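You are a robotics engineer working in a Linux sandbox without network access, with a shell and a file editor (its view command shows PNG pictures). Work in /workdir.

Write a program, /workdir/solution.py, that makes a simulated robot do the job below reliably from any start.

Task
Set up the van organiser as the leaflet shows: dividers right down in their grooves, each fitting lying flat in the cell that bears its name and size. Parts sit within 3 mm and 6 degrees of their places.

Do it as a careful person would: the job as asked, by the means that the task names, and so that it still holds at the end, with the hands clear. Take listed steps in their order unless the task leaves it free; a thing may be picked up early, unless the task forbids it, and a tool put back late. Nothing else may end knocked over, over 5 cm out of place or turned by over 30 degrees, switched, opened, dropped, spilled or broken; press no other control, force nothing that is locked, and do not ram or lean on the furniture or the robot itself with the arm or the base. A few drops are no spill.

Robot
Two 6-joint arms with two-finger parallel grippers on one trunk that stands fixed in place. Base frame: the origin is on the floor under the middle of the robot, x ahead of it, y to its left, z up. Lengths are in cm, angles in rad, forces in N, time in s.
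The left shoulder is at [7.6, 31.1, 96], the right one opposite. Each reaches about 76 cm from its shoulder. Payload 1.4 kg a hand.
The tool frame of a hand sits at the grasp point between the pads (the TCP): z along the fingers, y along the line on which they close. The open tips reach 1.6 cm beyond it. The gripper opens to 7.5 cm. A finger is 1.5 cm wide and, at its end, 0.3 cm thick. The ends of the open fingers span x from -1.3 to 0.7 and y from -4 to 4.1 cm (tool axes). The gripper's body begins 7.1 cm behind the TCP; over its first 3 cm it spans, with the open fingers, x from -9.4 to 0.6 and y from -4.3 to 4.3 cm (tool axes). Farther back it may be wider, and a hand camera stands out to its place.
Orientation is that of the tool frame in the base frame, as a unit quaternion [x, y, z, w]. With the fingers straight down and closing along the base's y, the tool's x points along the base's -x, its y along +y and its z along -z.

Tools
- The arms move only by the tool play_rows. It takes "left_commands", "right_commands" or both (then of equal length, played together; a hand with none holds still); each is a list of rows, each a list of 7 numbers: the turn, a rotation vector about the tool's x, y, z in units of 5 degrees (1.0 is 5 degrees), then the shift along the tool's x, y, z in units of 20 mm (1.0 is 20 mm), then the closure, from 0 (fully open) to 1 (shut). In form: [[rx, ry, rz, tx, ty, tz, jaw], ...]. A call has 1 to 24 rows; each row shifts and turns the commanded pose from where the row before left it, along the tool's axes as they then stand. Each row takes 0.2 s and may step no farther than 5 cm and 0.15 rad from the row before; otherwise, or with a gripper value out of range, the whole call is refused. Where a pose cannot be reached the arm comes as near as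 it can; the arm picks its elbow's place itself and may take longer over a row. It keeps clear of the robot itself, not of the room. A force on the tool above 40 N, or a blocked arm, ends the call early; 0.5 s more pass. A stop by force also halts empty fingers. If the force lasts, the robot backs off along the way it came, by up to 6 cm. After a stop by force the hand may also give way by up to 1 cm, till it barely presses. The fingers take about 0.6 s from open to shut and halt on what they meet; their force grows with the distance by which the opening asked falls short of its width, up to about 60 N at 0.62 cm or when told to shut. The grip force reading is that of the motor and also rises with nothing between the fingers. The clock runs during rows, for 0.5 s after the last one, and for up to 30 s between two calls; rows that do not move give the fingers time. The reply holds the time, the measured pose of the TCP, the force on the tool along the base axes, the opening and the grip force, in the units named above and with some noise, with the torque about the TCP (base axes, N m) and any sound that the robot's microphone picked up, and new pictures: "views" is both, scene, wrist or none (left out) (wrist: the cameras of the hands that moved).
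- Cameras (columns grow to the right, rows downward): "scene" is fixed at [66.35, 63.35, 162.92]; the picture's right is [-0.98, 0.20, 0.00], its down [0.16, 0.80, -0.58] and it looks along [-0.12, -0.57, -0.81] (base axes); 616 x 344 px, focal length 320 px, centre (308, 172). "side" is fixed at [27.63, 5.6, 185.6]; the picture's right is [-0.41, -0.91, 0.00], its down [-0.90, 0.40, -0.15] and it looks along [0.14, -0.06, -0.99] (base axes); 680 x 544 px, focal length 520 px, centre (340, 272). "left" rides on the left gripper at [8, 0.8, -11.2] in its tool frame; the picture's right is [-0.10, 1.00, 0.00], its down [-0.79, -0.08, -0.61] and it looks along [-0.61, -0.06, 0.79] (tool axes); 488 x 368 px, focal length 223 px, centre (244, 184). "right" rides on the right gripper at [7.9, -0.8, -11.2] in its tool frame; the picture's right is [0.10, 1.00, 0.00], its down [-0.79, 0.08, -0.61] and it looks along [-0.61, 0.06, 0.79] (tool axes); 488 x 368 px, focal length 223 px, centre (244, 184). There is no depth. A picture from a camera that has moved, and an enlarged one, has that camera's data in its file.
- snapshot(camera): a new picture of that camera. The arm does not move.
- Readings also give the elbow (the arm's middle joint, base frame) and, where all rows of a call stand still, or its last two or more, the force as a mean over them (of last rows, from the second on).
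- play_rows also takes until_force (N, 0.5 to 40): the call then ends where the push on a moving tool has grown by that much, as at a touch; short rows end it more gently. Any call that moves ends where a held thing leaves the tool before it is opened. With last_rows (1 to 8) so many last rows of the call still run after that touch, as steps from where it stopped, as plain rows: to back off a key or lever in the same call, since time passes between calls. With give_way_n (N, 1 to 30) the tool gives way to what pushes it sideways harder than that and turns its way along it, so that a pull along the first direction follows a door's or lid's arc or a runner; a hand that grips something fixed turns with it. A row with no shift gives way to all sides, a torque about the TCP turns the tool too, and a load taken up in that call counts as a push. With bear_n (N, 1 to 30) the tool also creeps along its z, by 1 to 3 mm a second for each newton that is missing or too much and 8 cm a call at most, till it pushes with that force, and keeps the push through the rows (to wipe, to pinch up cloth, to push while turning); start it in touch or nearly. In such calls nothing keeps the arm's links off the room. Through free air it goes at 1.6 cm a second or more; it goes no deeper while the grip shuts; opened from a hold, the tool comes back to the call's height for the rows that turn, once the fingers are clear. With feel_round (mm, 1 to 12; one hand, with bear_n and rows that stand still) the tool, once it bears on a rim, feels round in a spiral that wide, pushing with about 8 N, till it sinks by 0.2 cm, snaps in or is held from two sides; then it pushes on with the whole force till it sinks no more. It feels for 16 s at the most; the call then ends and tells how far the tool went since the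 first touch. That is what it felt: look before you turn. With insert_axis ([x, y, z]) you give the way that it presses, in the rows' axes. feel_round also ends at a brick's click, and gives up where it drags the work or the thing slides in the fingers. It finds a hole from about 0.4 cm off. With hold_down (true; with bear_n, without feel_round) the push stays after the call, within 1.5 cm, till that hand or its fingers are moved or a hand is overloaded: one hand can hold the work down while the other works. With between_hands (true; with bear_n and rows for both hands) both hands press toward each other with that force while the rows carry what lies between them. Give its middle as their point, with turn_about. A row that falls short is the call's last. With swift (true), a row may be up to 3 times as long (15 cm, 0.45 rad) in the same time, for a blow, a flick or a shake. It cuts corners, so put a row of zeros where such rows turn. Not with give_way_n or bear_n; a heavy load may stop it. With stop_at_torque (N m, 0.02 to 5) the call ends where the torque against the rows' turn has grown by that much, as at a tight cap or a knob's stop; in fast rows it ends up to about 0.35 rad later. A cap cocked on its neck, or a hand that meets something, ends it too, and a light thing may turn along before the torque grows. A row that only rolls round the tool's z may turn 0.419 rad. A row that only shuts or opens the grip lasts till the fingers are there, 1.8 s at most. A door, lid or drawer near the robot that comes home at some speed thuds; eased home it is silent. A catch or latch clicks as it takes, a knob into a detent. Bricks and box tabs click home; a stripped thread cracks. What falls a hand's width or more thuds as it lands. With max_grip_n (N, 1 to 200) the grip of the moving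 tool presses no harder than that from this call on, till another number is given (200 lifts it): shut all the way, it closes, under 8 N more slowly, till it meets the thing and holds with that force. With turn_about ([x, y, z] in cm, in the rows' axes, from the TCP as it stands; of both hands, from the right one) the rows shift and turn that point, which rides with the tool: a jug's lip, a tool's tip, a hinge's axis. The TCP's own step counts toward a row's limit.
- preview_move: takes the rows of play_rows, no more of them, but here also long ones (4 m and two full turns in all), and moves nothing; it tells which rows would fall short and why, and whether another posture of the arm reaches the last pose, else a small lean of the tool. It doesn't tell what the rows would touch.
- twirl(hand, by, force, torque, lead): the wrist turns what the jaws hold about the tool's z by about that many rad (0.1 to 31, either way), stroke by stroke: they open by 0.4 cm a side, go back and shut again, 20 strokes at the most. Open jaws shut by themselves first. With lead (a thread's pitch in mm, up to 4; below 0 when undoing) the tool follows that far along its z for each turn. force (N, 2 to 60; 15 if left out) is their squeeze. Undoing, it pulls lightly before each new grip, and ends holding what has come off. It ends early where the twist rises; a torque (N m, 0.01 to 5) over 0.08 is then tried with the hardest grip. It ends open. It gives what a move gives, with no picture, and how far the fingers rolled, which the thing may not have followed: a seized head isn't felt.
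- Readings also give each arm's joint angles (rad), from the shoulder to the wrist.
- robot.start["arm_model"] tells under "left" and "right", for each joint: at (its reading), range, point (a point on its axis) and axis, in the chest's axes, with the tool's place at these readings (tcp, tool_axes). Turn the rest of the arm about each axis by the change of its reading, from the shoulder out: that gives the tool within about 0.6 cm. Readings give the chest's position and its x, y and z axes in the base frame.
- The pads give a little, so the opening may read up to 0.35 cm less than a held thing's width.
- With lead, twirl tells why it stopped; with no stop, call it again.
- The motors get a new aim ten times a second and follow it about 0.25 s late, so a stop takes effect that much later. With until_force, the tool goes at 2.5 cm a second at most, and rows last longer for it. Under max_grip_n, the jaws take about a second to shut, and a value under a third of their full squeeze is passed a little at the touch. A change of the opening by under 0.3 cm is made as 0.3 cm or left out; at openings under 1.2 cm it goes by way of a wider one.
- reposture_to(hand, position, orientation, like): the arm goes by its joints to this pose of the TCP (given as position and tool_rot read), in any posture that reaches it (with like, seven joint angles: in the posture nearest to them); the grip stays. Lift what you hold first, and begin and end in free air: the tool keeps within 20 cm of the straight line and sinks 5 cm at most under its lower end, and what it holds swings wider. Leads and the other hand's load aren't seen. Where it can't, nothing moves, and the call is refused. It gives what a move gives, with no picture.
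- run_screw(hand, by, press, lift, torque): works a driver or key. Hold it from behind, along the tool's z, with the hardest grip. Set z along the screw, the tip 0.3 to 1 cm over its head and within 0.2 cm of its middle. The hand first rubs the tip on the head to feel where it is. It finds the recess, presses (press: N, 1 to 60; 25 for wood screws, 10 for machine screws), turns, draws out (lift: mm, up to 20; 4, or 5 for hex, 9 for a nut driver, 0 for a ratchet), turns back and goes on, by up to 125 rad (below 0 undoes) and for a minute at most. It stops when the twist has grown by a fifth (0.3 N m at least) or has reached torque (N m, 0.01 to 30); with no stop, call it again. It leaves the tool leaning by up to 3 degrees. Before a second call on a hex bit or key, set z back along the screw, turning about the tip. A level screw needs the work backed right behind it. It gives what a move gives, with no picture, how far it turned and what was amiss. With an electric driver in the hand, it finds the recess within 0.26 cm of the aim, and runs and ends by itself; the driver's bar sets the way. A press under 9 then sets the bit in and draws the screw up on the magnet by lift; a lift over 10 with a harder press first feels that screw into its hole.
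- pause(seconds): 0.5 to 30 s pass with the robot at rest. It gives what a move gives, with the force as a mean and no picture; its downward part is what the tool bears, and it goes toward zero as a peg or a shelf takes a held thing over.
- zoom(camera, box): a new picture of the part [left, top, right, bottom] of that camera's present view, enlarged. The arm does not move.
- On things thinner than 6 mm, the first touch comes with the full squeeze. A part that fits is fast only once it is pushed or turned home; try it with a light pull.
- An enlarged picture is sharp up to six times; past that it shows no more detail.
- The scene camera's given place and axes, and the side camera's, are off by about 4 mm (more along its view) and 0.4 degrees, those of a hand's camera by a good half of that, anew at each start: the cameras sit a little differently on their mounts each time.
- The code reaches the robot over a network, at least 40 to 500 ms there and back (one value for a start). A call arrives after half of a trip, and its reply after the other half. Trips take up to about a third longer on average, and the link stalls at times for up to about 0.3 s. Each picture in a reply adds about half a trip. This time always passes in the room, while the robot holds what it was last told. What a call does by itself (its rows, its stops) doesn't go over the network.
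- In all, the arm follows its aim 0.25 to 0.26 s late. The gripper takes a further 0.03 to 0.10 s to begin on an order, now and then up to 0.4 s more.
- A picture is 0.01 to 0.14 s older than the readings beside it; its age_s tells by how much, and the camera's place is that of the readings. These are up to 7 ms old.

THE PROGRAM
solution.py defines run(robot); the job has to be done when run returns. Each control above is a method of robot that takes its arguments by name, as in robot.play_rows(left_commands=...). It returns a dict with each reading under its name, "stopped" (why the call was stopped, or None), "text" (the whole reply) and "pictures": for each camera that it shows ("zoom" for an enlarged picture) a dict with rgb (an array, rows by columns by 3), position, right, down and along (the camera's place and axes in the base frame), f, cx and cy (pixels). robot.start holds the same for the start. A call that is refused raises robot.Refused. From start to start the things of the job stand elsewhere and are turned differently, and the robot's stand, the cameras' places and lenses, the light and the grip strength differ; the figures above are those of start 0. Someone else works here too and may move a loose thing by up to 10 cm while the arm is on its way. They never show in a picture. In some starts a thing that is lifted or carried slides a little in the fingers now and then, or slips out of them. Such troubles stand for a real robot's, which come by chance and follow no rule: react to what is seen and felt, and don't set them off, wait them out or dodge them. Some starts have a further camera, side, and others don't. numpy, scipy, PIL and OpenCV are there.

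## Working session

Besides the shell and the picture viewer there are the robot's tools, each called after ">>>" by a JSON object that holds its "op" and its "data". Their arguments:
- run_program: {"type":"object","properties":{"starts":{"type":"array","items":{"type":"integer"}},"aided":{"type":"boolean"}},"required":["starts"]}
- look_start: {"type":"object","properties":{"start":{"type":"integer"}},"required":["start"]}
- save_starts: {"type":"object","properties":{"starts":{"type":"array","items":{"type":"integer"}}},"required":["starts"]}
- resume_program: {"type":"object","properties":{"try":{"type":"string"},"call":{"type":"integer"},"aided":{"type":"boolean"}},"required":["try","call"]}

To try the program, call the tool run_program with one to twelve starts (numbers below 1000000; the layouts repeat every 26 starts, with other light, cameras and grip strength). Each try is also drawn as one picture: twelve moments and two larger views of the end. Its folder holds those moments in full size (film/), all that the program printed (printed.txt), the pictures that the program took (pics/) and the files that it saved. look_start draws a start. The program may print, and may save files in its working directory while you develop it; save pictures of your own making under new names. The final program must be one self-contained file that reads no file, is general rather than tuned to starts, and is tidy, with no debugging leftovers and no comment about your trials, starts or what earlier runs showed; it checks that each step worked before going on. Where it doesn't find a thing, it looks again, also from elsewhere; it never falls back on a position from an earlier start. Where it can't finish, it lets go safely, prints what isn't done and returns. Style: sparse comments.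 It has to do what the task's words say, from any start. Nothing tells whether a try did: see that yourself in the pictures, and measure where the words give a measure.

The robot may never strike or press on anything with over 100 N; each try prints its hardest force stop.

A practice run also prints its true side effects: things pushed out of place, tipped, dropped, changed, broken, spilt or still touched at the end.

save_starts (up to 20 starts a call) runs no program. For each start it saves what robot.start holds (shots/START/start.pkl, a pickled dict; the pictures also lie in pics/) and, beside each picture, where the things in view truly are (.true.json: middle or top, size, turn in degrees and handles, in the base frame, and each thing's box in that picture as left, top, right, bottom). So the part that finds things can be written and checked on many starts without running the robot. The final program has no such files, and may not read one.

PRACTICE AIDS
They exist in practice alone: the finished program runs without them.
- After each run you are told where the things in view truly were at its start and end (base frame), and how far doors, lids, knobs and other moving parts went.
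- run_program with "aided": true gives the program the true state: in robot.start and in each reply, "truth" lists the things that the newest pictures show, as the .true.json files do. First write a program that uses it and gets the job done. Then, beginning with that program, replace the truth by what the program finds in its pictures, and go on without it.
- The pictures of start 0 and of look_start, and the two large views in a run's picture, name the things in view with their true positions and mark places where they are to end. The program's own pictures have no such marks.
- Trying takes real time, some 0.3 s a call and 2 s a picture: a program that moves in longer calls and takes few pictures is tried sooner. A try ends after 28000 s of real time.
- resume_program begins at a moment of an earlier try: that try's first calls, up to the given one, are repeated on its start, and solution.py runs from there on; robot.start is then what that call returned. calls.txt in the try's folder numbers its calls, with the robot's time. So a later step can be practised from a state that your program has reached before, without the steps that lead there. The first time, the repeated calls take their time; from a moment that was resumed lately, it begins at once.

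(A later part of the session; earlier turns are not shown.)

>>> {"op": "run_program", "data": {"starts": [29,33,38,65,40,41,42,43,44,45,46,50], "aided": true}}

```text
start 29: the program ran to its end; ended at 2182 s after 1083 calls; force stops 0; side effects: none; picture: runs/027_start29/film.png
truly, at the start (base frame, cm): large cross middle [38.4, -38.2, 74.5], turned -66.0 degrees; yellow divider middle [42.8, 42.0, 75.0], turned -90.0 degrees; large tee middle [51.5, -33.4, 74.5], turned 67.0 degrees; yellow divider middle [42.8, 38.6, 75.0], turned -90.0 degrees; large elbow middle [64.3, 30.8, 74.5], turned 112.0 degrees; yellow divider middle [42.8, 35.2, 75.0], turned -90.0 degrees; large coupling middle [35.7, -10.1, 74.5], turned 140.0 degrees; small coupling middle [63.1, 23.9, 74.2], turned 173.0 degrees; yellow divider middle [42.8, 31.8, 75.0], turned -90.0 degrees; small elbow middle [68.6, -25.1, 73.1], turned -32.0 degrees; yellow divider middle [42.8, 28.4, 75.0], turned -90.0 degrees; small tee middle [65.8, -35.7, 74.2], turned 140.0 degrees; yellow divider middle [42.8, 25.0, 75.0], turned -90.0 degrees; small cross middle [39.3, -22.6, 74.2], turned 110.0 degrees; blue thermometer middle [59.8, 52.4, 74.3], turned -90.0 degrees; red thermometer middle [59.8, 59.6, 74.3], turned -90.0 degrees
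truly, at the end (base frame, cm): large cross middle [56.2, 13.9, 74.9], turned -1.0 degrees; yellow divider middle [46.1, 14.0, 75.4], turned -90.0 degrees; large tee middle [56.2, 3.4, 74.9], turned -88.0 degrees; yellow divider middle [46.1, 5.0, 75.4], turned -90.0 degrees; large elbow middle [56.3, -5.5, 74.9], turned -91.0 degrees; yellow divider middle [46.1, -4.0, 75.4], turned -90.0 degrees; large coupling middle [56.3, -12.9, 74.9], turned -180.0 degrees; small coupling middle [46.2, 17.0, 74.6], turned 180.0 degrees; yellow divider middle [56.2, 8.0, 75.4], turned -90.0 degrees; small elbow middle [46.2, 9.5, 74.6], turned -91.0 degrees; yellow divider middle [56.2, -1.0, 75.4], turned -90.0 degrees; small tee middle [46.1, 0.5, 74.6], turned -90.0 degrees; yellow divider middle [56.2, -10.0, 75.4], turned -90.0 degrees; small cross middle [46.2, -10.0, 74.6], turned 89.0 degrees; blue thermometer middle [59.8, 52.4, 74.3], turned -90.0 degrees
All dividers and fittings are in place.

start 33: the program ran to its end; ended at 2251 s after 1091 calls; force stops 0; side effects: none; picture: runs/027_start33/film.png
truly, at the start (base frame, cm): large cross middle [38.9, -29.6, 74.2], turned 36.0 degrees; yellow divider middle [47.8, 42.0, 75.0], turned -90.0 degrees; large tee middle [40.2, -17.2, 74.5], turned 135.0 degrees; yellow divider middle [47.8, 38.6, 75.0], turned -90.0 degrees; large elbow middle [62.1, 33.8, 74.5], turned 122.0 degrees; yellow divider middle [47.8, 35.2, 75.0], turned -90.0 degrees; large coupling middle [40.8, -40.2, 74.5], turned -25.0 degrees; small coupling middle [74.8, 34.4, 73.0], turned 157.0 degrees; yellow divider middle [47.8, 31.8, 75.0], turned -90.0 degrees; small elbow middle [69.2, -23.5, 74.2], turned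 -103.0 degrees; yellow divider middle [47.8, 28.4, 75.0], turned -90.0 degrees; small tee middle [62.3, -32.8, 74.2], turned -11.0 degrees; yellow divider middle [47.8, 25.0, 75.0], turned -90.0 degrees; small cross middle [55.3, -23.5, 74.2], turned -85.0 degrees; blue thermometer middle [64.8, 52.4, 74.3], turned -90.0 degrees; red thermometer middle [64.8, 59.6, 74.3], turned -90.0 degrees
truly, at the end (base frame, cm): large cross middle [61.2, 13.9, 74.9], turned 0.0 degrees; yellow divider middle [51.1, 14.0, 75.4], turned -90.0 degrees; large tee middle [61.2, 3.6, 74.9], turned -89.0 degrees; yellow divider middle [51.1, 5.0, 75.4], turned -90.0 degrees; large elbow middle [61.3, -5.7, 74.9], turned -90.0 degrees; yellow divider middle [51.1, -4.0, 75.4], turned -90.0 degrees; large coupling middle [61.3, -13.1, 74.9], turned 0.0 degrees; small coupling middle [51.2, 17.0, 74.6], turned -179.0 degrees; yellow divider middle [61.1, 8.0, 75.4], turned -90.0 degrees; small elbow middle [51.2, 9.5, 74.6], turned -90.0 degrees; yellow divider middle [61.2, -1.0, 75.4], turned -90.0 degrees; small tee middle [51.1, 0.5, 74.6], turned -90.0 degrees; yellow divider middle [61.2, -10.0, 75.4], turned -90.0 degrees; small cross middle [51.1, -10.0, 74.6], turned -90.0 degrees
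All dividers and fittings are in place.

start 38: the program ran to its end; ended at 1676 s after 947 calls; force stops 0; side effects: none; picture: runs/027_start38/film.png
truly, at the start (base frame, cm): large cross middle [33.9, -31.6, 74.2], turned 41.0 degrees; yellow divider middle [42.8, 27.0, 75.0], turned -90.0 degrees; large tee middle [49.3, -50.8, 74.5], turned -169.0 degrees; yellow divider middle [42.8, 23.6, 75.0], turned -90.0 degrees; large elbow middle [57.0, 18.5, 74.5], turned 77.0 degrees; yellow divider middle [42.8, 20.2, 75.0], turned -90.0 degrees; large coupling middle [39.0, -54.3, 74.5], turned 113.0 degrees; small coupling middle [70.0, 20.7, 73.0], turned 94.0 degrees; yellow divider middle [42.8, 16.8, 75.0], turned -90.0 degrees; small elbow middle [58.9, -35.7, 74.2], turned -155.0 degrees; yellow divider middle [42.8, 13.4, 75.0], turned -90.0 degrees; small tee middle [63.6, -47.6, 74.2], turned -106.0 degrees; yellow divider middle [42.8, 10.0, 75.0], turned -90.0 degrees; small cross middle [48.9, -39.3, 74.2], turned -164.0 degrees; blue thermometer middle [59.8, 37.4, 74.3], turned -90.0 degrees; red thermometer middle [59.8, 44.6, 74.3], turned -90.0 degrees
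truly, at the end (base frame, cm): large cross middle [56.3, -1.0, 74.9], turned -178.0 degrees; yellow divider middle [46.2, -1.0, 75.4], turned -90.0 degrees; large tee middle [56.3, -11.5, 74.9], turned -90.0 degrees; yellow divider middle [46.2, -10.0, 75.4], turned -90.0 degrees; large elbow middle [56.2, -20.5, 74.9], turned -93.0 degrees; yellow divider middle [46.2, -19.0, 75.4], turned -90.0 degrees; large coupling middle [56.3, -28.0, 74.9], turned 180.0 degrees; small coupling middle [46.2, 2.0, 74.6], turned 1.0 degrees; yellow divider middle [56.2, -7.0, 75.4], turned -90.0 degrees; small elbow middle [46.2, -5.6, 74.6], turned -88.0 degrees; yellow divider middle [56.3, -16.0, 75.4], turned -90.0 degrees; small tee middle [46.2, -14.4, 74.6], turned -90.0 degrees; yellow divider middle [56.3, -25.0, 75.4], turned -90.0 degrees; small cross middle [46.2, -25.0, 74.6], turned 0.0 degrees; blue valve cap middle [58.3, 51.5, 73.5], turned -90.0 degrees; red thermometer middle [59.8, 44.6, 74.3], turned -90.0 degrees
All dividers and fittings are in place.

start 65: the program ran to its end; ended at 2045 s after 1128 calls; force stops 0; side effects: none; picture: runs/027_start65/film.png
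truly, at the start (base frame, cm): large cross middle [44.8, -23.5, 74.5], turned -83.0 degrees; yellow divider middle [47.8, 42.0, 75.0], turned -90.0 degrees; large tee middle [56.7, -37.5, 74.5], turned -39.0 degrees; yellow divider middle [47.8, 38.6, 75.0], turned -90.0 degrees; large elbow middle [66.6, 28.4, 74.5], turned 66.0 degrees; yellow divider middle [47.8, 35.2, 75.0], turned -90.0 degrees; large coupling middle [43.8, -31.1, 74.5], turned 6.0 degrees; small coupling middle [62.0, 34.3, 74.2], turned -180.0 degrees; yellow divider middle [47.8, 31.8, 75.0], turned -90.0 degrees; small elbow middle [74.4, -34.5, 73.0], turned -120.0 degrees; yellow divider middle [47.8, 28.4, 75.0], turned -90.0 degrees; small tee middle [65.8, -34.5, 74.2], turned -82.0 degrees; yellow divider middle [47.8, 25.0, 75.0], turned -90.0 degrees; small cross middle [55.3, -23.5, 74.2], turned -85.0 degrees; van organiser middle [56.3, 2.0, 75.2], turned -90.0 degrees; organiser kit board middle [55.3, 2.0, 73.2], turned -90.0 degrees
truly, at the end (base frame, cm): large cross middle [61.1, 14.0, 74.9], turned -179.0 degrees; yellow divider middle [50.9, 14.0, 75.4], turned -90.0 degrees; large tee middle [61.1, 3.5, 74.9], turned -89.0 degrees; yellow divider middle [51.0, 4.9, 75.4], turned -90.0 degrees; large elbow middle [61.3, -5.4, 74.9], turned -91.0 degrees; yellow divider middle [51.1, -4.0, 75.4], turned -89.0 degrees; large coupling middle [61.3, -13.0, 74.9], turned 0.0 degrees; small coupling middle [51.1, 17.1, 74.6], turned -180.0 degrees; yellow divider middle [61.1, 8.0, 75.4], turned -90.0 degrees; small elbow middle [51.0, 9.6, 74.6], turned -93.0 degrees; yellow divider middle [61.1, -1.0, 75.4], turned -90.0 degrees; small tee middle [51.1, 0.6, 74.6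], turned -89.0 degrees; yellow divider middle [61.2, -9.9, 75.4], turned -90.0 degrees; small cross middle [51.1, -10.0, 74.6], turned -2.0 degrees
All dividers and fittings are in place.

start 40: the program ran to its end; ended at 1827 s after 979 calls; force stops 0; side effects: none; picture: runs/027_start40/film.png
truly, at the start (base frame, cm): large cross middle [33.4, -11.4, 74.1], turned -174.0 degrees; yellow divider middle [42.8, 47.0, 75.0], turned -90.0 degrees; large tee middle [49.4, -33.4, 74.5], turned 8.0 degrees; yellow divider middle [42.8, 43.6, 75.0], turned -90.0 degrees; large elbow middle [62.8, 40.5, 74.5], turned -172.0 degrees; yellow divider middle [42.8, 40.2, 75.0], turned -90.0 degrees; large coupling middle [38.4, -35.0, 74.5], turned -106.0 degrees; small coupling middle [65.1, 22.6, 74.2], turned 86.0 degrees; yellow divider middle [42.8, 36.8, 75.0], turned -90.0 degrees; small elbow middle [64.6, -19.1, 74.2], turned 19.0 degrees; yellow divider middle [42.8, 33.4, 75.0], turned -90.0 degrees; small tee middle [64.2, -27.3, 74.2], turned -157.0 degrees; yellow divider middle [42.8, 30.0, 75.0], turned -90.0 degrees; small cross middle [53.2, -20.6, 74.2], turned -156.0 degrees; van organiser middle [51.3, 7.0, 75.2], turned -90.0 degrees; organiser kit board middle [50.3, 7.0, 73.2], turned -90.0 degrees
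truly, at the end (base frame, cm): large cross middle [56.3, 18.8, 74.9], turned -90.0 degrees; yellow divider middle [46.1, 19.0, 75.4], turned -90.0 degrees; large tee middle [56.3, 8.4, 74.9], turned -90.0 degrees; yellow divider middle [46.1, 10.0, 75.4], turned -90.0 degrees; large elbow middle [56.4, -0.5, 74.9], turned -90.0 degrees; yellow divider middle [46.1, 1.0, 75.4], turned -90.0 degrees; large coupling middle [56.2, -8.1, 74.9], turned 179.0 degrees; small coupling middle [46.0, 21.9, 74.6], turned -180.0 degrees; yellow divider middle [56.3, 13.0, 75.4], turned -90.0 degrees; small elbow middle [46.3, 14.5, 74.6], turned -90.0 degrees; yellow divider middle [56.3, 4.0, 75.4], turned -90.0 degrees; small tee middle [46.1, 5.4, 74.6], turned -90.0 degrees; yellow divider middle [56.2, -5.0, 75.4], turned -90.0 degrees; small cross middle [46.2, -5.0, 74.6], turned -91.0 degrees
All dividers and fittings are in place.

start 41: the program ran to its end; ended at 1817 s after 1111 calls; force stops 0; side effects: none; picture: runs/027_start41/film.png
truly, at the start (base frame, cm): large cross middle [31.4, -26.1, 74.5], turned -178.0 degrees; yellow divider middle [37.8, 42.0, 75.0], turned -90.0 degrees; large tee middle [51.6, -37.6, 74.5], turned 39.0 degrees; yellow divider middle [37.8, 38.6, 75.0], turned -90.0 degrees; large elbow middle [64.5, 29.6, 73.3], turned 70.0 degrees; yellow divider middle [37.8, 35.2, 75.0], turned -90.0 degrees; large coupling middle [30.7, -37.1, 74.5], turned -67.0 degrees; small coupling middle [50.3, 36.8, 74.2], turned -25.0 degrees; yellow divider middle [37.8, 31.8, 75.0], turned -90.0 degrees; small elbow middle [55.8, -27.7, 74.2], turned 13.0 degrees; yellow divider middle [37.8, 28.4, 75.0], turned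 -90.0 degrees; small tee middle [64.8, -26.1, 73.3], turned -53.0 degrees; yellow divider middle [37.8, 25.0, 75.0], turned -90.0 degrees; small cross middle [39.9, -40.7, 74.0], turned -68.0 degrees; blue thermometer middle [54.8, 52.4, 74.3], turned -90.0 degrees; red thermometer middle [54.8, 59.6, 74.3], turned -90.0 degrees
truly, at the end (base frame, cm): large cross middle [50.7, 14.0, 74.9], turned 91.0 degrees; yellow divider middle [40.7, 13.8, 75.4], turned -90.0 degrees; large tee middle [50.8, 3.4, 74.9], turned 93.0 degrees; yellow divider middle [40.8, 4.8, 75.4], turned -89.0 degrees; large elbow middle [51.0, -5.7, 74.9], turned -89.0 degrees; yellow divider middle [40.9, -4.1, 75.4], turned -89.0 degrees; large coupling middle [51.1, -12.9, 74.9], turned 2.0 degrees; small coupling middle [40.6, 16.8, 74.6], turned 1.0 degrees; yellow divider middle [50.9, 8.0, 75.4], turned -89.0 degrees; small elbow middle [40.8, 9.5, 74.6], turned -89.0 degrees; yellow divider middle [51.0, -1.0, 75.4], turned -89.0 degrees; small tee middle [40.8, 0.5, 74.6], turned -89.0 degrees; yellow divider middle [51.1, -10.0, 75.4], turned -89.0 degrees; small cross middle [40.9, -10.2, 74.6], turned 1.0 degrees; blue thermometer middle [54.8, 52.4, 74.3], turned -90.0 degrees; red thermometer middle [54.8, 59.6, 74.3], turned -90.0 degrees
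All dividers and fittings are in place.

start 42: the program ran to its end; ended at 1992 s after 986 calls; force stops 0; side effects: none; picture: runs/027_start42/film.png
truly, at the start (base frame, cm): large cross middle [36.6, -38.6, 74.5], turned -100.0 degrees; yellow divider middle [42.8, 27.0, 75.0], turned -90.0 degrees; large tee middle [53.9, -50.5, 74.5], turned -168.0 degrees; yellow divider middle [42.8, 23.6, 75.0], turned -90.0 degrees; large elbow middle [66.8, 12.4, 74.0], turned -145.0 degrees; yellow divider middle [42.8, 20.2, 75.0], turned -90.0 degrees; large coupling middle [38.4, -64.8, 73.3], turned -17.0 degrees; small coupling middle [70.5, 22.2, 73.0], turned -107.0 degrees; yellow divider middle [42.8, 16.8, 75.0], turned -90.0 degrees; small elbow middle [63.1, -36.0, 74.2], turned -38.0 degrees; yellow divider middle [42.8, 13.4, 75.0], turned -90.0 degrees; small tee middle [70.5, -49.3, 73.0], turned -121.0 degrees; yellow divider middle [42.8, 10.0, 75.0], turned -90.0 degrees; small cross middle [53.0, -38.8, 74.2], turned -79.0 degrees; blue thermometer middle [59.8, 37.4, 74.3], turned -90.0 degrees; red thermometer middle [59.8, 44.6, 74.3], turned -90.0 degrees
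truly, at the end (base frame, cm): large cross middle [56.2, -1.1, 74.9], turned 0.0 degrees; yellow divider middle [46.2, -1.1, 75.4], turned -90.0 degrees; large tee middle [56.2, -11.5, 74.9], turned -90.0 degrees; yellow divider middle [46.2, -10.0, 75.4], turned -90.0 degrees; large elbow middle [56.6, -20.4, 74.9], turned -90.0 degrees; yellow divider middle [46.1, -19.0, 75.4], turned -90.0 degrees; large coupling middle [56.2, -28.0, 74.9], turned 0.0 degrees; small coupling middle [46.1, 1.8, 74.6], turned -179.0 degrees; yellow divider middle [56.2, -7.0, 75.4], turned -90.0 degrees; small elbow middle [46.3, -5.6, 74.6], turned -90.0 degrees; yellow divider middle [56.3, -16.0, 75.4], turned -90.0 degrees; small tee middle [46.3, -14.6, 74.6], turned -90.0 degrees; yellow divider middle [56.3, -25.0, 75.4], turned -90.0 degrees; small cross middle [46.3, -25.0, 74.6], turned 1.0 degrees; blue valve cap middle [58.3, 51.5, 73.5], turned -90.0 degrees
All dividers and fittings are in place.

start 43: the program ran to its end; ended at 1539 s after 910 calls; force stops 0; side effects: none; picture: runs/027_start43/film.png
truly, at the start (base frame, cm): large cross middle [42.5, -49.2, 74.5], turned -78.0 degrees; yellow divider middle [42.8, 32.0, 75.0], turned -90.0 degrees; large tee middle [54.1, -45.6, 74.5], turned -80.0 degrees; yellow divider middle [42.8, 28.6, 75.0], turned -90.0 degrees; large elbow middle [65.1, 24.0, 74.5], turned 131.0 degrees; yellow divider middle [42.8, 25.2, 75.0], turned -90.0 degrees; large coupling middle [32.9, -48.9, 74.1], turned -16.0 degrees; small coupling middle [58.8, 28.5, 74.2], turned -90.0 degrees; yellow divider middle [42.8, 21.8, 75.0], turned -90.0 degrees; small elbow middle [69.8, -34.3, 73.0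], turned -28.0 degrees; yellow divider middle [42.8, 18.4, 75.0], turned -90.0 degrees; small tee middle [66.1, -45.3, 74.2], turned -97.0 degrees; yellow divider middle [42.8, 15.0, 75.0], turned -90.0 degrees; small cross middle [44.0, -36.4, 74.2], turned -162.0 degrees; blue thermometer middle [59.8, 42.4, 74.3], turned -90.0 degrees; red thermometer middle [59.8, 49.6, 74.3], turned -90.0 degrees
truly, at the end (base frame, cm): large cross middle [56.0, 4.1, 74.9], turned 90.0 degrees; yellow divider middle [45.9, 4.1, 75.4], turned -90.0 degrees; large tee middle [56.2, -6.4, 74.9], turned -90.0 degrees; yellow divider middle [45.9, -4.9, 75.4], turned -90.0 degrees; large elbow middle [56.2, -15.3, 74.9], turned -90.0 degrees; yellow divider middle [46.0, -13.9, 75.4], turned -90.0 degrees; large coupling middle [56.3, -22.9, 74.9], turned 0.0 degrees; small coupling middle [45.9, 7.0, 74.6], turned -180.0 degrees; yellow divider middle [56.0, -1.8, 75.4], turned -90.0 degrees; small elbow middle [46.0, -0.5, 74.6], turned -90.0 degrees; yellow divider middle [56.2, -10.9, 75.4], turned -90.0 degrees; small tee middle [46.0, -9.4, 74.6], turned -89.0 degrees; yellow divider middle [56.2, -19.9, 75.4], turned -90.0 degrees; small cross middle [46.2, -20.0, 74.6], turned -180.0 degrees; red thermometer middle [59.8, 49.6, 74.3], turned -90.0 degrees; blue valve cap middle [58.3, 56.5, 73.5], turned -90.0 degrees
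All dividers and fittings are in place.

start 44: the program ran to its end; ended at 1946 s after 942 calls; force stops 0; side effects: none; picture: runs/027_start44/film.png
truly, at the start (base frame, cm): large cross middle [28.7, -32.6, 74.1], turned -39.0 degrees; yellow divider middle [37.8, 32.0, 75.0], turned -90.0 degrees; large tee middle [46.3, -51.8, 74.2], turned 59.0 degrees; yellow divider middle [37.8, 28.6, 75.0], turned -90.0 degrees; large elbow middle [55.8, 21.1, 74.5], turned 87.0 degrees; yellow divider middle [37.8, 25.2, 75.0], turned -90.0 degrees; large coupling middle [29.7, -47.5, 74.5], turned 140.0 degrees; small coupling middle [50.1, 26.2, 74.2], turned -34.0 degrees; yellow divider middle [37.8, 21.8, 75.0], turned -90.0 degrees; small elbow middle [61.5, -36.6, 74.2], turned -14.0 degrees; yellow divider middle [37.8, 18.4, 75.0], turned -90.0 degrees; small tee middle [59.0, -45.5, 74.2], turned 147.0 degrees; yellow divider middle [37.8, 15.0, 75.0], turned -90.0 degrees; small cross middle [45.3, -40.0, 74.2], turned 171.0 degrees; van organiser middle [46.3, -8.0, 75.2], turned -90.0 degrees; organiser kit board middle [45.3, -8.0, 73.2], turned -90.0 degrees
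truly, at the end (base frame, cm): large cross middle [51.0, 3.8, 74.9], turned 91.0 degrees; yellow divider middle [41.1, 3.8, 75.4], turned -90.0 degrees; large tee middle [51.0, -6.7, 74.9], turned -87.0 degrees; yellow divider middle [41.0, -5.2, 75.4], turned -90.0 degrees; large elbow middle [51.2, -15.7, 74.9], turned -89.0 degrees; yellow divider middle [41.2, -14.2, 75.4], turned -90.0 degrees; large coupling middle [51.3, -23.2, 74.9], turned -180.0 degrees; small coupling middle [41.1, 6.9, 74.6], turned 0.0 degrees; yellow divider middle [51.1, -2.2, 75.4], turned -90.0 degrees; small elbow middle [41.1, -0.8, 74.6], turned -90.0 degrees; yellow divider middle [51.2, -11.2, 75.4], turned -90.0 degrees; small tee middle [41.2, -9.6, 74.6], turned -90.0 degrees; yellow divider middle [51.3, -20.2, 75.4], turned -90.0 degrees; small cross middle [41.1, -20.2, 74.6], turned 0.0 degrees; red thermometer middle [54.8, 49.6, 74.3], turned -90.0 degrees; blue thermometer middle [54.8, 42.4, 74.3], turned -90.0 degrees
All dividers and fittings are in place.

start 45: the program ran to its end; ended at 1880 s after 917 calls; force stops 0; side effects: none; picture: runs/027_start45/film.png
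truly, at the start (base frame, cm): large cross middle [39.8, -23.5, 74.5], turned -83.0 degrees; yellow divider middle [42.8, 42.0, 75.0], turned -90.0 degrees; large tee middle [47.9, -44.0, 73.3], turned 173.0 degrees; yellow divider middle [42.8, 38.6, 75.0], turned -90.0 degrees; large elbow middle [62.1, 31.7, 74.5], turned 95.0 degrees; yellow divider middle [42.8, 35.2, 75.0], turned -90.0 degrees; large coupling middle [35.5, -9.3, 74.5], turned -50.0 degrees; small coupling middle [68.9, 38.2, 73.0], turned -62.0 degrees; yellow divider middle [42.8, 31.8, 75.0], turned -90.0 degrees; small elbow middle [59.2, -21.1, 74.2], turned 71.0 degrees; yellow divider middle [42.8, 28.4, 75.0], turned -90.0 degrees; small tee middle [60.5, -31.1, 74.2], turned 140.0 degrees; yellow divider middle [42.8, 25.0, 75.0], turned -90.0 degrees; small cross middle [50.3, -23.5, 74.2], turned -85.0 degrees; blue thermometer middle [59.8, 52.4, 74.3], turned -90.0 degrees; red thermometer middle [59.8, 59.6, 74.3], turned -90.0 degrees
truly, at the end (base frame, cm): large cross middle [56.2, 14.0, 74.9], turned -89.0 degrees; yellow divider middle [46.0, 13.9, 75.4], turned -90.0 degrees; large tee middle [56.1, 3.4, 74.9], turned -90.0 degrees; yellow divider middle [46.0, 4.9, 75.4], turned -90.0 degrees; large elbow middle [56.1, -5.8, 74.9], turned -89.0 degrees; yellow divider middle [46.0, -4.1, 75.4], turned -90.0 degrees; large coupling middle [56.2, -13.1, 74.9], turned 1.0 degrees; small coupling middle [46.0, 17.0, 74.6], turned -178.0 degrees; yellow divider middle [56.2, 7.9, 75.4], turned -90.0 degrees; small elbow middle [46.1, 9.3, 74.6], turned -90.0 degrees; yellow divider middle [56.1, -1.1, 75.4], turned -90.0 degrees; small tee middle [46.1, 0.2, 74.6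], turned -90.0 degrees; yellow divider middle [56.1, -10.1, 75.4], turned -90.0 degrees; small cross middle [46.0, -10.1, 74.6], turned -91.0 degrees; blue thermometer middle [59.8, 52.4, 74.3], turned -90.0 degrees
All dividers and fittings are in place.

start 46: the program ran to its end; ended at 1595 s after 866 calls; force stops 0; side effects: none; picture: runs/027_start46/film.png
truly, at the start (base frame, cm): large cross middle [34.8, -33.5, 74.5], turned -83.0 degrees; yellow divider middle [37.8, 32.0, 75.0], turned -90.0 degrees; large tee middle [47.0, -45.9, 74.5], turned 128.0 degrees; yellow divider middle [37.8, 28.6, 75.0], turned -90.0 degrees; large elbow middle [57.0, 15.4, 74.5], turned -161.0 degrees; yellow divider middle [37.8, 25.2, 75.0], turned -90.0 degrees; large coupling middle [38.1, -41.6, 74.5], turned -172.0 degrees; small coupling middle [59.1, 28.7, 74.2], turned -143.0 degrees; yellow divider middle [37.8, 21.8, 75.0], turned -90.0 degrees; small elbow middle [61.1, -34.5, 74.2], turned -59.0 degrees; yellow divider middle [37.8, 18.4, 75.0], turned -90.0 degrees; small tee middle [58.9, -43.9, 74.2], turned -108.0 degrees; yellow divider middle [37.8, 15.0, 75.0], turned -90.0 degrees; small cross middle [45.3, -33.5, 74.2], turned -85.0 degrees; van organiser middle [46.3, -8.0, 75.2], turned -90.0 degrees; organiser kit board middle [45.3, -8.0, 73.2], turned -90.0 degrees
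truly, at the end (base frame, cm): large cross middle [51.2, 4.1, 74.9], turned 90.0 degrees; yellow divider middle [40.9, 4.0, 75.4], turned -90.0 degrees; large tee middle [51.0, -6.6, 74.9], turned -91.0 degrees; yellow divider middle [41.0, -5.0, 75.4], turned -90.0 degrees; large elbow middle [50.9, -15.5, 74.9], turned -90.0 degrees; yellow divider middle [40.9, -13.9, 75.4], turned -90.0 degrees; large coupling middle [50.9, -23.0, 74.9], turned -180.0 degrees; small coupling middle [41.0, 7.0, 74.6], turned -180.0 degrees; yellow divider middle [51.1, -2.0, 75.4], turned -90.0 degrees; small elbow middle [41.0, -0.6, 74.6], turned -90.0 degrees; yellow divider middle [51.0, -11.0, 75.4], turned -90.0 degrees; small tee middle [41.0, -9.5, 74.6], turned -90.0 degrees; yellow divider middle [51.0, -20.0, 75.4], turned -90.0 degrees; small cross middle [40.9, -19.9, 74.6], turned -90.0 degrees; red thermometer middle [54.8, 49.6, 74.3], turned -90.0 degrees; blue thermometer middle [54.8, 42.4, 74.3], turned -90.0 degrees
All dividers and fittings are in place.

start 50: the program ran to its end; ended at 2139 s after 1108 calls; force stops 0; side effects: none; picture: runs/027_start50/film.png
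truly, at the start (base frame, cm): large cross middle [38.4, -14.0, 74.1], turned -7.0 degrees; yellow divider middle [47.8, 32.0, 75.0], turned -90.0 degrees; large tee middle [54.1, -51.8, 73.8], turned -113.0 degrees; yellow divider middle [47.8, 28.6, 75.0], turned -90.0 degrees; large elbow middle [66.9, 16.8, 74.5], turned -60.0 degrees; yellow divider middle [47.8, 25.2, 75.0], turned -90.0 degrees; large coupling middle [39.6, -42.2, 74.5], turned 94.0 degrees; small coupling middle [75.1, 20.2, 73.0], turned -20.0 degrees; yellow divider middle [47.8, 21.8, 75.0], turned -90.0 degrees; small elbow middle [75.0, -40.5, 73.0], turned 179.0 degrees; yellow divider middle [47.8, 18.4, 75.0], turned -90.0 degrees; small tee middle [66.2, -37.6, 74.2], turned -1.0 degrees; yellow divider middle [47.8, 15.0, 75.0], turned -90.0 degrees; small cross middle [54.7, -36.5, 74.2], turned -19.0 degrees; blue thermometer middle [64.8, 42.4, 74.3], turned -90.0 degrees; red thermometer middle [64.8, 49.6, 74.3], turned -90.0 degrees
truly, at the end (base frame, cm): large cross middle [61.1, 4.0, 74.9], turned 0.0 degrees; yellow divider middle [50.9, 3.9, 75.4], turned -89.0 degrees; large tee middle [61.0, -6.4, 74.9], turned -90.0 degrees; yellow divider middle [51.0, -5.1, 75.4], turned -89.0 degrees; large elbow middle [61.2, -15.5, 74.9], turned -89.0 degrees; yellow divider middle [51.1, -14.0, 75.4], turned -89.0 degrees; large coupling middle [61.4, -23.0, 74.9], turned -179.0 degrees; small coupling middle [51.0, 7.0, 74.6], turned 1.0 degrees; yellow divider middle [61.1, -1.9, 75.4], turned -90.0 degrees; small elbow middle [51.0, -0.6, 74.6], turned -89.0 degrees; yellow divider middle [61.1, -10.9, 75.4], turned -90.0 degrees; small tee middle [51.1, -9.4, 74.6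], turned -90.0 degrees; yellow divider middle [61.2, -19.9, 75.4], turned -89.0 degrees; small cross middle [51.2, -20.1, 74.6], turned 1.0 degrees
All dividers and fittings are in place.
```

```bash
cd /workdir; for s in 29 33 38 65 40 41 42 43 44 45 46 50; do echo "== $s"; grep -n "TROUBLE\|MOVED\|LOST\|FIND\|MISSING\|REFUS\|SHOVED\|TIGHT\|CRASH\|^MET\|skew [-0-9.]*[1-9]" runs/027_start$s/log.txt | cut -c1-220; done
```

```text
== 29
295:TROUBLE placing elbow 22 the elbow 22 has slid in the fingers
330:TROUBLE placing elbow 22 the elbow 22 has slid in the fingers
== 33
307:TROUBLE placing elbow 22 the elbow 22 has slid in the fingers
416:TROUBLE placing elbow 15 the elbow 15 has slid in the fingers
== 38
316:TROUBLE cross 15 the arm was stopped
360:TROUBLE tee 15 the arm was stopped
362:MOVED small tee [ 12.3 -34.6   1. ] -> [ 13.1 -34.8   1. ] 0 -104.0
391:TROUBLE placing tee 15 the tee 15 has slid in the fingers
== 65
422:TROUBLE placing tee 15 the tee 15 has slid in the fingers
433:PUT elbow 15 right 14.8 from [ 17.7 -34.8  -0.2] to [-15.2   9.    1. ] w 1.93 skew -0.9 gc 8.0 z [ 0.77  0.14 -0.62] 1572.8
440:TROUBLE elbow 15 the elbow 15 was missed
447:PUT elbow 15 right 17.4 from [ 17.8 -34.8  -0.2] to [-15.2  16.    1. ] w 1.93 skew -0.58 gc 6.0 z [ 0.75  0.38 -0.55] 1624.5
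== 40
145:TROUBLE placing divider the arm was stopped
300:TROUBLE placing elbow 22 the elbow 22 has slid in the fingers
420:TROUBLE coupling 15 the coupling 15 has gone
428:TROUBLE coupling 15 the coupling 15 has gone
431:PUT coupling 15 left 8.1 from [13.8 15.6  1. ] to [-5.1 15.   1.4] w 1.93 skew 0.02 gc 3.3 z [ 0.31 -0.46 -0.83] 1529.4
== 41
293:TROUBLE placing tee 22 the arm was stopped
294:TROUBLE tee 22 the arm was stopped
296:MOVED large tee [-13.7 -30.    1.3] -> [-14.4 -33.    1.3] 180 -32.0
339:TROUBLE elbow 22 the arm was stopped
341:MOVED large elbow [18.2 27.6  0.1] -> [17.8 28.1  0.5] 19 70.0
422:TROUBLE placing cross 15 the cross 15 has slid in the fingers
464:TROUBLE placing tee 15 the tee 15 has slid in the fingers
== 42
140:TROUBLE divider the hand met something
293:PUT elbow 22 left 7.3 from [16.  27.1  1.2] to [-12.7  20.    1.3] w 2.596 skew -0.21 gc 2.3 z [ 0.73  0.43 -0.54] 1153.9
383:MET right [-0.88  0.18 -2.07  0.01  0.02  0.01] [-0.23  1.53  0.37  0.35  1.88  0.15] [-0.45 -2.62  7.14 -3.3   0.83 -0.62] [-7.0, 2.6, 2.2]
384:TROUBLE tee 15 the hand met something
387:PUT tee 15 right 6.6 from [ 18.1 -35.7  -0.2] to [-6.5 -1.5  1.4] w 1.93 skew 0.13 gc 3.1 z [ 0.73 -0.25 -0.64] 1527.1
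398:TROUBLE placing tee 15 the tee 15 has slid in the fingers
428:MOVED small coupling [19.2 35.2 -0.2] -> [18.  28.  -0.2] 115 -105.0
430:TROUBLE coupling 15 the coupling 15 has gone
== 43
370:TROUBLE placing tee 15 the tee 15 has slid in the fingers
== 44
95:TROUBLE placing divider the divider is not in its groove
165:TROUBLE placing divider the divider is not in its groove
297:SHOVED 0.297 -0.539 0.004 False
298:TROUBLE elbow 22 the tray has moved
300:FIND TRAY [-0.16 -0.17  0.  ] False
395:MOVED small elbow [ 15.2 -28.6   1. ] -> [ 10.1 -28.2   1. ] 0 -16.0
397:TROUBLE elbow 15 the elbow 15 has gone
== 45
156:TROUBLE placing divider the divider is not in its groove
172:REFUSED it found no way there; nothing moved
174:REFUSED it found no way there; nothing moved
301:TROUBLE placing elbow 22 the elbow 22 has slid in the fingers
== 46
97:TROUBLE placing divider the divider is not in its groove
== 50
482:PUT coupling 15 left 9.2 from [19.  28.2 -0.2] to [-1.5 28.   1. ] w 1.93 skew 0.08 gc 2.1 z [ 0.77 -0.15 -0.62] 1871.3
```

View /workdir/runs/027_start41/film.png

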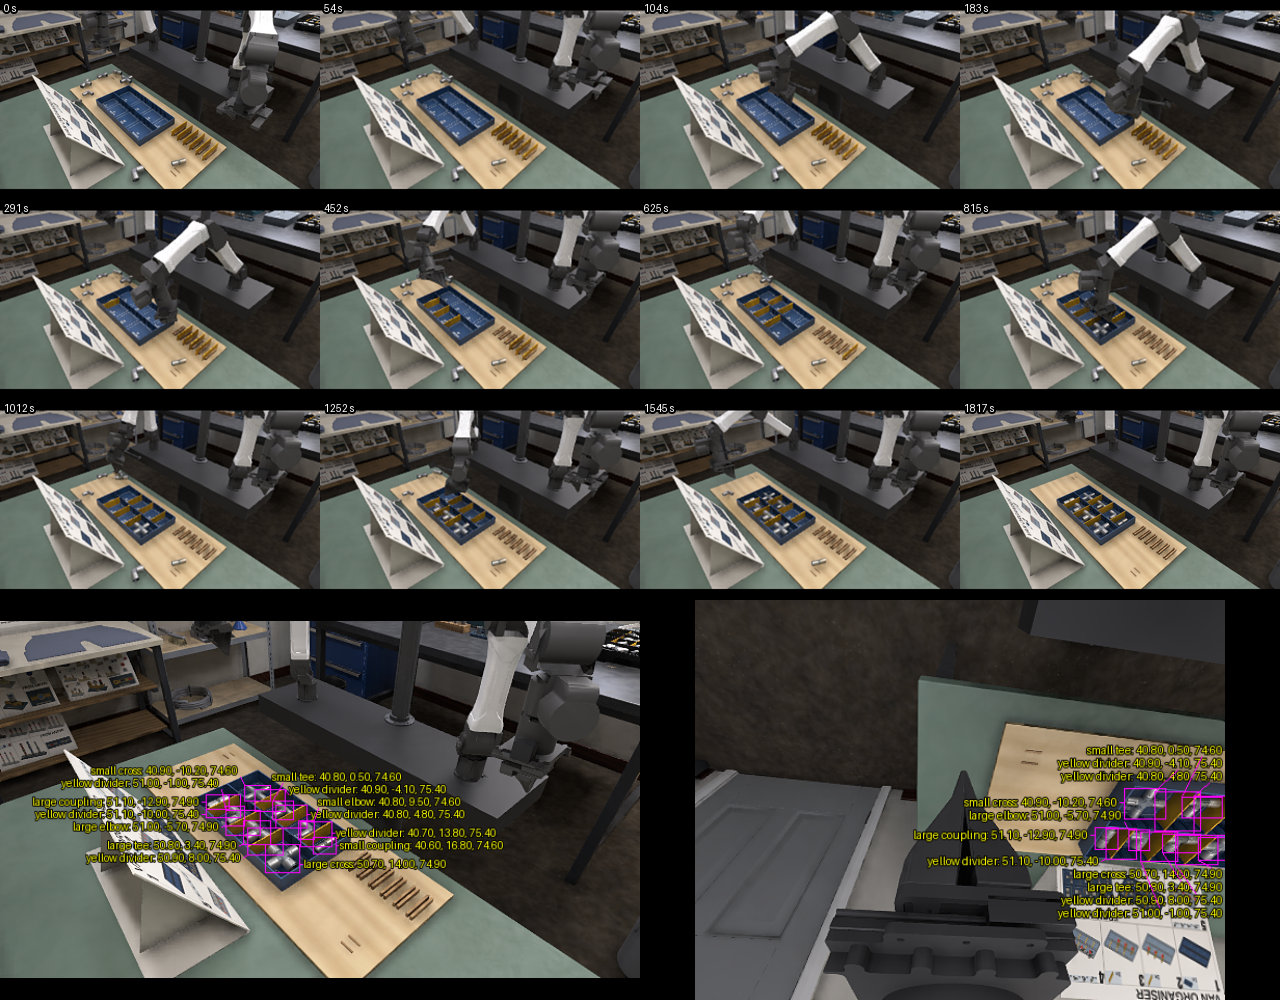

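```bash
cd /workdir && sed -n 280,345p runs/027_start41/log.txt | cut -c1-420 | grep -v "^      look"
```

```text
    79 grip tee 22 0.65 d [-0.  -0.6  0.   0.6  0.3 -0.1] ERR [ 1.6 -3.   0.4] yaw -0.0 tilt 1/1
    down [-1.9 -1.5  0.4 -0.3  0.3 -0.1] [0.2, -3.9, 9.6]
    80 inspect tee 22 0.89 d [-2.5  1.   0.  -0.   0.  -0.5] ERR [-0.4 -1.1 -0. ] yaw 0.5 tilt 0/0
PUT tee 22 right 2.2 from [-14.7 -31.    1.3] to [3.3 1.4 1.7] w 2.596 skew 0.0 gc 1.7 z [ 0.42  0.38 -0.82] 953.3
    81 home tee 22 0.88 d [ 0.4  0.5  0.3 -0.   0.2 -0.1] ERR [-0.4 -0.5  0.2] yaw 0.5 tilt 0/0
    82 home tee 22 0.90 d [ 0.2 -0.3  0.2 -0.1  0.   0.2] ERR [-0.1 -0.6  0.4] yaw 0.6 tilt 0/0
    at [ 1.   0.2  0.5 -0.2  0.2 -0. ] True [-0.05  0.29  2.67 -0.23  1.16 -0.72]
    shut 2.45 2.596 [ 0.9 -0.2  0.6  0.   0.1 -0.1]
STOP right stopped in row 5 (right hand): the held thing left the tool; the commanded pose is now the measured one "clock: 971.2\nleft_position: [23.07, 48.24, 100.74]\nleft_tool_rot: [-0.004, 1.0, 0.006, 0.004]\nleft_wrist_force: [1.0, -0.2, 0.0]\nleft_torque: [0.03, -0.01, -0.02]\nleft_gripper_width: 0.0\nleft_grip_force: 43.6\nleft_joint angles: [-0.703, 0.028, 0.0, 1.688, 1.412, 1.574, -0.695]\nleft_elbow: [8.11,
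TROUBLE placing tee 22 the arm was stopped
TROUBLE tee 22 the arm was stopped
MOVED large tee [-13.7 -30.    1.3] -> [-14.4 -33.    1.3] 180 -32.0
    cover cross 22 0.811 0.004
    cover elbow 22 0.575 0.015
    cover coupling 22 0.864 2.712
    cover cross 15 0.635 0.995
    cover tee 15 0.44 0.0
    cover elbow 15 0.821 0.501
    cover coupling 15 0.387 0.009
    stray tee 22 [-14.5 -32.5   2. ] 0.66 [-14.51 -32.95   1.77]
    stray tee 22 [ -9.5 -33.    2. ] 0.679 [-14.71 -32.93   1.64]
    stray tee 22 [-17.5 -28.5   2. ] 0.669 [-14.6  -32.99   1.7 ]
    stray tee 22 [-10.   20.5   0.2] 0.048 [-10.64  17.74   2.16]
    83 inspect tee 22 0.79 d [-0.9  2.8 -4.2  1.5 -3.4  0.7] ERR [-0.1  0.1 -0. ] yaw 179.5 tilt 0/180
PUT tee 22 right 2.7 from [-13.7 -31.9   1.3] to [3.3 1.5 1.7] w 2.596 skew 0.0 gc 1.4 z [ 0.42 -0.34 -0.84] 1006.8
    84 home tee 22 0.71 d [ 0.7  0.9 -0.1  0.2 -0.4 -0.2] ERR [ 0.2 -1.  -0. ] yaw 179.3 tilt 0/180
    85 home tee 22 0.76 d [-0.5  0.6  0.2  0.2  0.   0.1] ERR [ 1.  -0.9  0.1] yaw 179.4 tilt 1/180
    at [-0.3  1.   0.3 -0.2 -0.3 -0.2] True [ 0.12  0.32  2.58 -0.17  1.98  0.6 ]
    shut 2.47 2.596 [ 0.1  0.7  0.2 -0.1 -0.3 -0.3]
    86 grip tee 22 0.72 d [ 0.4 -0.2  0.6 -1.   0.4  1. ] ERR [ 0.5  1.2 -0.1] yaw 179.3 tilt 1/180 tray [0.3 0.7] 0.8/1
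    87 grip tee 22 0.70 d [-0.1 -0.4 -0.3  1.6 -1.2 -0.2] ERR [-0.4  0.8  0. ] yaw 179.7 tilt 2/178 tray [0.2 0.2] 0.9/1
    down [-0.1 -0.6 -0.3  0.7 -0.5  0.4] [-3.9, -2.5, 3.2]
    88 inspect tee 22 0.83 d [-0.8 -1.4 -0.  -0.   0.   2.3] ERR [-0.5 -0.2 -0. ] yaw -180.0 tilt 0/180 tray [-0.  0.] 0.7/1
DONE tee 22 3 1056.2
    89 inspect elbow 22 0.85 d [ 2.5  3.2 -0.  -0.   0.  -4.1] ERR [ 0.3  1.4 -0. ] yaw -0.4 tilt 0/0
PUT elbow 22 left 5.0 from [19.  26.1  0.1] to [-6.8 -2.9  1.7] w 2.596 skew 0.0 gc 0.8 z [ 0.49 -0.23 -0.84] 1072.4
    90 home elbow 22 0.71 d [ 0.9  1.1 -0.2  0.2  0.5 -0.4] ERR [-0.8  0.7 -0.4] yaw -0.9 tilt 1/0
    91 home elbow 22 0.65 d [-1.5 -1.2  0.2 -0.3  0.3  0.4] ERR [ 0.9  1.2 -0.2] yaw -0.5 tilt 1/0
    at [-0.4  0.3 -0.8  0.6  0.2 -0. ] True [-0.05  1.16  1.04  0.48  1.25 -0.38]
    shut 2.47 2.596 [ 0.2  0.1 -0.7  0.7  0.3 -0. ]
STOP left stopped in row 9 (left hand): the held thing left the tool; the commanded pose is now the measured one "clock: 1099.4\nleft_position: [62.47, 29.28, 79.63]\nleft_tool_rot: [0.191, 0.944, -0.104, 0.248]\nleft_wrist_force: [-1.5, -0.1, 0.2]\nleft_torque: [-0.02, 0.03, -0.01]\nleft_gripper_width: 0.0\nleft_grip_force: 44.4\nleft_joint angles: [-0.052, 1.075, 0.0, 0.969, 0.649, 1.251, -0.379]\nleft_elbow: [31.1
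TROUBLE elbow 22 the arm was stopped
MOVED large elbow [18.2 27.6  0.1] -> [17.8 28.1  0.5] 19 70.0
```

```bash
cd /workdir && sed -n 308,318p runs/027_start38/log.txt | cut -c1-620 | grep -v "^      look"; echo ...; sed -n 352,364p runs/027_start38/log.txt | cut -c1-620 | grep -v "^      look"; echo; echo 40; sed -n 138,147p runs/027_start40/log.txt | cut -c1-820| grep -v "^      look"; echo 42;  grep -n "elbow 22" runs/027_start42/log.txt | cut -c1-220
```

```text
PUT cross 15 right 2.0 from [ -2.4 -26.3   1. ] to [ -5.  -12.    1.4] w 1.93 skew 0.0 gc 1.1 z [ 0.12  0.02 -0.99] 1101.8
    89 home cross 15 0.72 d [-0.3 -0.6  0.  -0.2  0.1  0. ] ERR [ 0.8 -0.4 -0.3] yaw 0.4 tilt 0/0
    90 home cross 15 0.64 d [-0.1 -0.1 -0.1 -0.1  0.   0.2] ERR [ 0.9 -0.5 -0.4] yaw 0.7 tilt 0/0
    at [ 0.3  0.3  0.4 -0.   0.1  0.1] True [-0.22  0.85  1.54  0.66  1.53 -0.41]
    shut 1.8 1.93 [0.2 0.2 0.8 0.1 0.1 0.1]
STOP right stopped in row 7 (right hand): the held thing left the tool; the commanded pose is now the measured one "clock: 1119.0\nleft_position: [22.69, 47.79, 100.09]\nleft_tool_rot: [-0.002, 1.0, 0.003, 0.003]\nleft_wrist_force: [1.0, 0.0, 0.1]\nleft_torque: [0.06, 0.01, -0.03]\nleft_gripper_width: 0.0\nleft_grip_force: 43.5\nleft_joint angles: [-0.7, 0.01, 0.0, 1.731, 1.393, 1.573, -0.696]\nleft_elbow: [7.71, 31.5, 122.41]\nright_position: [45.84, -39.91, 80.08]\nright_tool_rot: [-0.097, 0.994, 0.007, 0.049]\nright_wrist_force: [-0.1, -0.5, -0.9]\nright_torque: [0.01, -0.02, 0.0]\nright_gripper_width: 0.0\nri
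TROUBLE cross 15 the arm was stopped
...
PUT tee 15 right 2.8 from [ 11.  -34.2   1. ] to [-6.5 -1.5  1.4] w 1.93 skew 0.0 gc 1.7 z [ 0.6  -0.18 -0.78] 1208.0
    98 home tee 15 0.90 d [-0.1  0.4 -0.2  0.   0.1  0.1] ERR [ 0.7  0.5 -0.6] yaw 0.5 tilt 0/0
    99 home tee 15 0.93 d [ 0.3  0.1  0.3 -0.1 -0.   0. ] ERR [ 1.   0.5 -0.2] yaw 0.5 tilt 0/0
    at [ 0.   0.2  0.4 -0.1  0.3 -0.1] True [-0.3   1.17  1.02  0.3   1.57  0.05]
    shut 1.8 1.93 [-0.6  0.1  0.3 -0.1  0.2 -0. ]
STOP right stopped in row 8 (right hand): the held thing left the tool; the commanded pose is now the measured one "clock: 1228.1\nleft_position: [22.66, 47.77, 100.09]\nleft_tool_rot: [-0.002, 1.0, 0.003, 0.002]\nleft_wrist_force: [0.4, -0.3, -0.3]\nleft_torque: [0.01, 0.0, -0.02]\nleft_gripper_width: 0.0\nleft_grip_force: 43.3\nleft_joint angles: [-0.7, 0.009, 0.0, 1.733, 1.393, 1.573, -0.696]\nleft_elbow: [7.7, 31.4, 122.41]\nright_position: [64.14, -47.67, 80.03]\nright_tool_rot: [0.163, 0.935, -0.04, 0.312]\nright_wrist_force: [-0.6, -0.5, 0.0]\nright_torque: [0.04, 0.01, -0.02]\nright_gripper_width: 0.0\nri
TROUBLE tee 15 the arm was stopped
MOVED small tee [ 12.3 -34.6   1. ] -> [ 13.1 -34.8   1. ] 0 -104.0

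40
    33 home divider 0.91 d [ 0.2 -0.3  0.2 -0.2  0.1 -0.2] ERR [0.3 0.3 0.9] yaw -0.2 tilt 0/0
    at [ 0.   0.5 -0.1 -0.1  0.3 -0.1] True [-0.29  0.52  2.11  0.13  1.45 -0.33]
    shut 0.16 0.2 [ 0.   0.4  0.   0.   0.3 -0.1]
    34 grip divider 0.90 d [ 0.4  0.  -0.6  0.  -0.2  0. ] ERR [ 1.  -0.6  0.3] yaw 0.0 tilt 0/0 tray [ 0.3 -0.8] -0.0/0
STOP left None "clock: 570.5\nleft_position: [45.95, 1.52, 81.8]\nleft_tool_rot: [0.032, 0.974, 0.019, 0.222]\nleft_wrist_force: [11.5, -8.0, -1.3]\nleft_torque: [0.07, 0.21, -0.1]\nleft_gripper_width: 0.16\nleft_grip_force: 50.9\nleft_joint angles: [0.672, 0.791, 0.0, 1.382, 0.621, 1.862, 0.553]\nleft_elbow: [22.2, 17.12, 114.59]\nleft hand out of reach, approached as far as the arm can: row 5 (row 5: the arm would meet the other arm; short by 0.3 cm and 0.017 rad)\nright_position: [46.78, -10.29, 91.77]\nright_tool_rot: [-0.613, 0.681, 0.29, 0.278]\nright_wrist_force: [-10.6, -2.9, -0.3]\nright_torque: [-0.16, 0.15, -0.1]\nright_gripper_width: 0.0\nright_grip_force: 36.0\nright_joint angles: [0.251, 0.531, 0.0, 1.497, 0.82, 0.785, -1.093]\nright_elbow: [20.91, -26.2, 118.82]\nleft joints allow a turn about 
TROUBLE placing divider the arm was stopped
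42
292:    80 inspect elbow 22 0.90 d [ 1.   5.4  6.2  1.1 19.5 -6.2] ERR [ 1.5  0.1 -0.8] yaw -0.0 tilt 20/20
293:PUT elbow 22 left 7.3 from [16.  27.1  1.2] to [-12.7  20.    1.3] w 2.596 skew -0.21 gc 2.3 z [ 0.73  0.43 -0.54] 1153.9
295:    81 home elbow 22 0.68 d [ 1.7  4.  -0.2  0.2 -0.1  0. ] ERR [ 5.7  1.1 -1.5] yaw -0.1 tilt 20/20
297:    82 home elbow 22 0.70 d [ 2.5  6.5  0.3  0.  -0.8 -2.2] ERR [11.8  2.9 -1.7] yaw -2.2 tilt 19/20
301:    83 grip elbow 22 0.56 d [ 0.6 -0.6 -1.  -1.9 -0.2 -0.9] ERR [ 6.2 -6.3 -4.8] yaw -0.8 tilt 3/3
303:    84 grip elbow 22 0.74 d [ 0.2 -1.9  3.  -0.7 -0.1 -1.3] ERR [ 4.5 -5.1 -2.1] yaw -1.4 tilt 1/1
306:    85 inspect elbow 22 0.88 d [ 1.2 -6.7 -0.  -0.   0.  -1.2] ERR [-0.6  0.3 -0. ] yaw -0.2 tilt 0/0
307:PUT elbow 22 right 1.7 from [-13.3  20.4   1.3] to [ 3.7 -6.2  1.7] w 2.596 skew 0.0 gc 0.5 z [ 0.16 -0.16 -0.97] 1220.6
309:    86 home elbow 22 0.66 d [-0.9 -0.4 -0.1  0.3  0.2  0. ] ERR [-0.2  1.2 -0.2] yaw -0.2 tilt 0/0
311:    87 home elbow 22 0.59 d [ 0.9  0.4 -0.   0.3 -0.1 -0. ] ERR [-0.5  0.4 -0.3] yaw -0.2 tilt 1/0
315:    88 grip elbow 22 0.70 d [ 0.8  1.4  0.6  2.1  1.8 -1.2] ERR [ 0.3  2.7 -1.1] yaw -0.9 tilt 3/0 tray [0.2 0.4] 0.2/0
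317:    89 grip elbow 22 0.60 d [-0.2  0.1 -0.3 -0.2  0.1  0.3] ERR [-0.3  2.6 -1.7] yaw -0.5 tilt 0/3 tray [0.1 0.3] 0.2/0
320:    90 inspect elbow 22 0.92 d [ 0.8 -3.6 -0.  -0.   0.   0. ] ERR [-0.2  0.7 -0. ] yaw 0.1 tilt 0/0 tray [0.4 0.2] 0.1/0
322:    91 inspect elbow 22 0.78 d [-0.1 -0.   0.   0.  -0.   0.1] ERR [-0.3  0.6 -0. ] yaw 0.2 tilt 0/0 tray [0.3 0.1] 0.1/0
323:PUT elbow 22 right 1.4 from [ 3.8 -6.6  1.7] to [ 3.7 -6.2  1.7] w 2.596 skew 0.0 gc 0.8 z [ 0.36  0.01 -0.93] 1292.0
325:    92 home elbow 22 0.88 d [-0.1  0.1 -0.2 -0.3  0.1 -0.1] ERR [-0.4  0.7 -0.2] yaw 0.0 tilt 0/0 tray [0.4 0.1] 0.1/0
327:    93 home elbow 22 0.89 d [ 0.3  0.1 -0.2 -0.   0.1 -0.1] ERR [-0.5  0.4 -0.4] yaw 0.1 tilt 0/0 tray [-0.  -0.2] 0.2/0
331:    94 grip elbow 22 0.77 d [-1.1 -0.  -1.4  0.1  0.5  0.1] ERR [-0.1  0.1 -0.4] yaw -0.7 tilt 0/0 tray [ 0.3 -0.1] 0.1/0
333:    95 grip elbow 22 0.65 d [-0.5  0.   1.4 -0.6  1.8 -0.1] ERR [-1.1  0.6  0.8] yaw 0.0 tilt 2/1 tray [ 0.1 -0.1] 0.1/0
336:    96 inspect elbow 22 0.87 d [ 2.4  1.  -0.  -0.  -0.  -0.2] ERR [-0.4 -0.2 -0. ] yaw -0.1 tilt 0/0 tray [ 0.6 -0.3] 0.1/0
337:DONE elbow 22 3 1342.5
444:    cover elbow 22 0.0 0.0
512:    155 inspect elbow 22 0.91 d [ 0.3 -0.4  0.  -0.   0.  -0. ] ERR [-0.4 -0.3 -0. ] yaw -0.1 tilt 0/0 tray [ 0.4 -0.1] 0.1/0
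514:    156 inspect elbow 22 0.90 d [-0.2 -0.1  0.  -0.   0.  -0. ] ERR [-0.7 -0.2 -0. ] yaw -0.0 tilt 0/0 tray [0.2 0. ] 0.2/0
515:DONE elbow 22 0 1954.7
```

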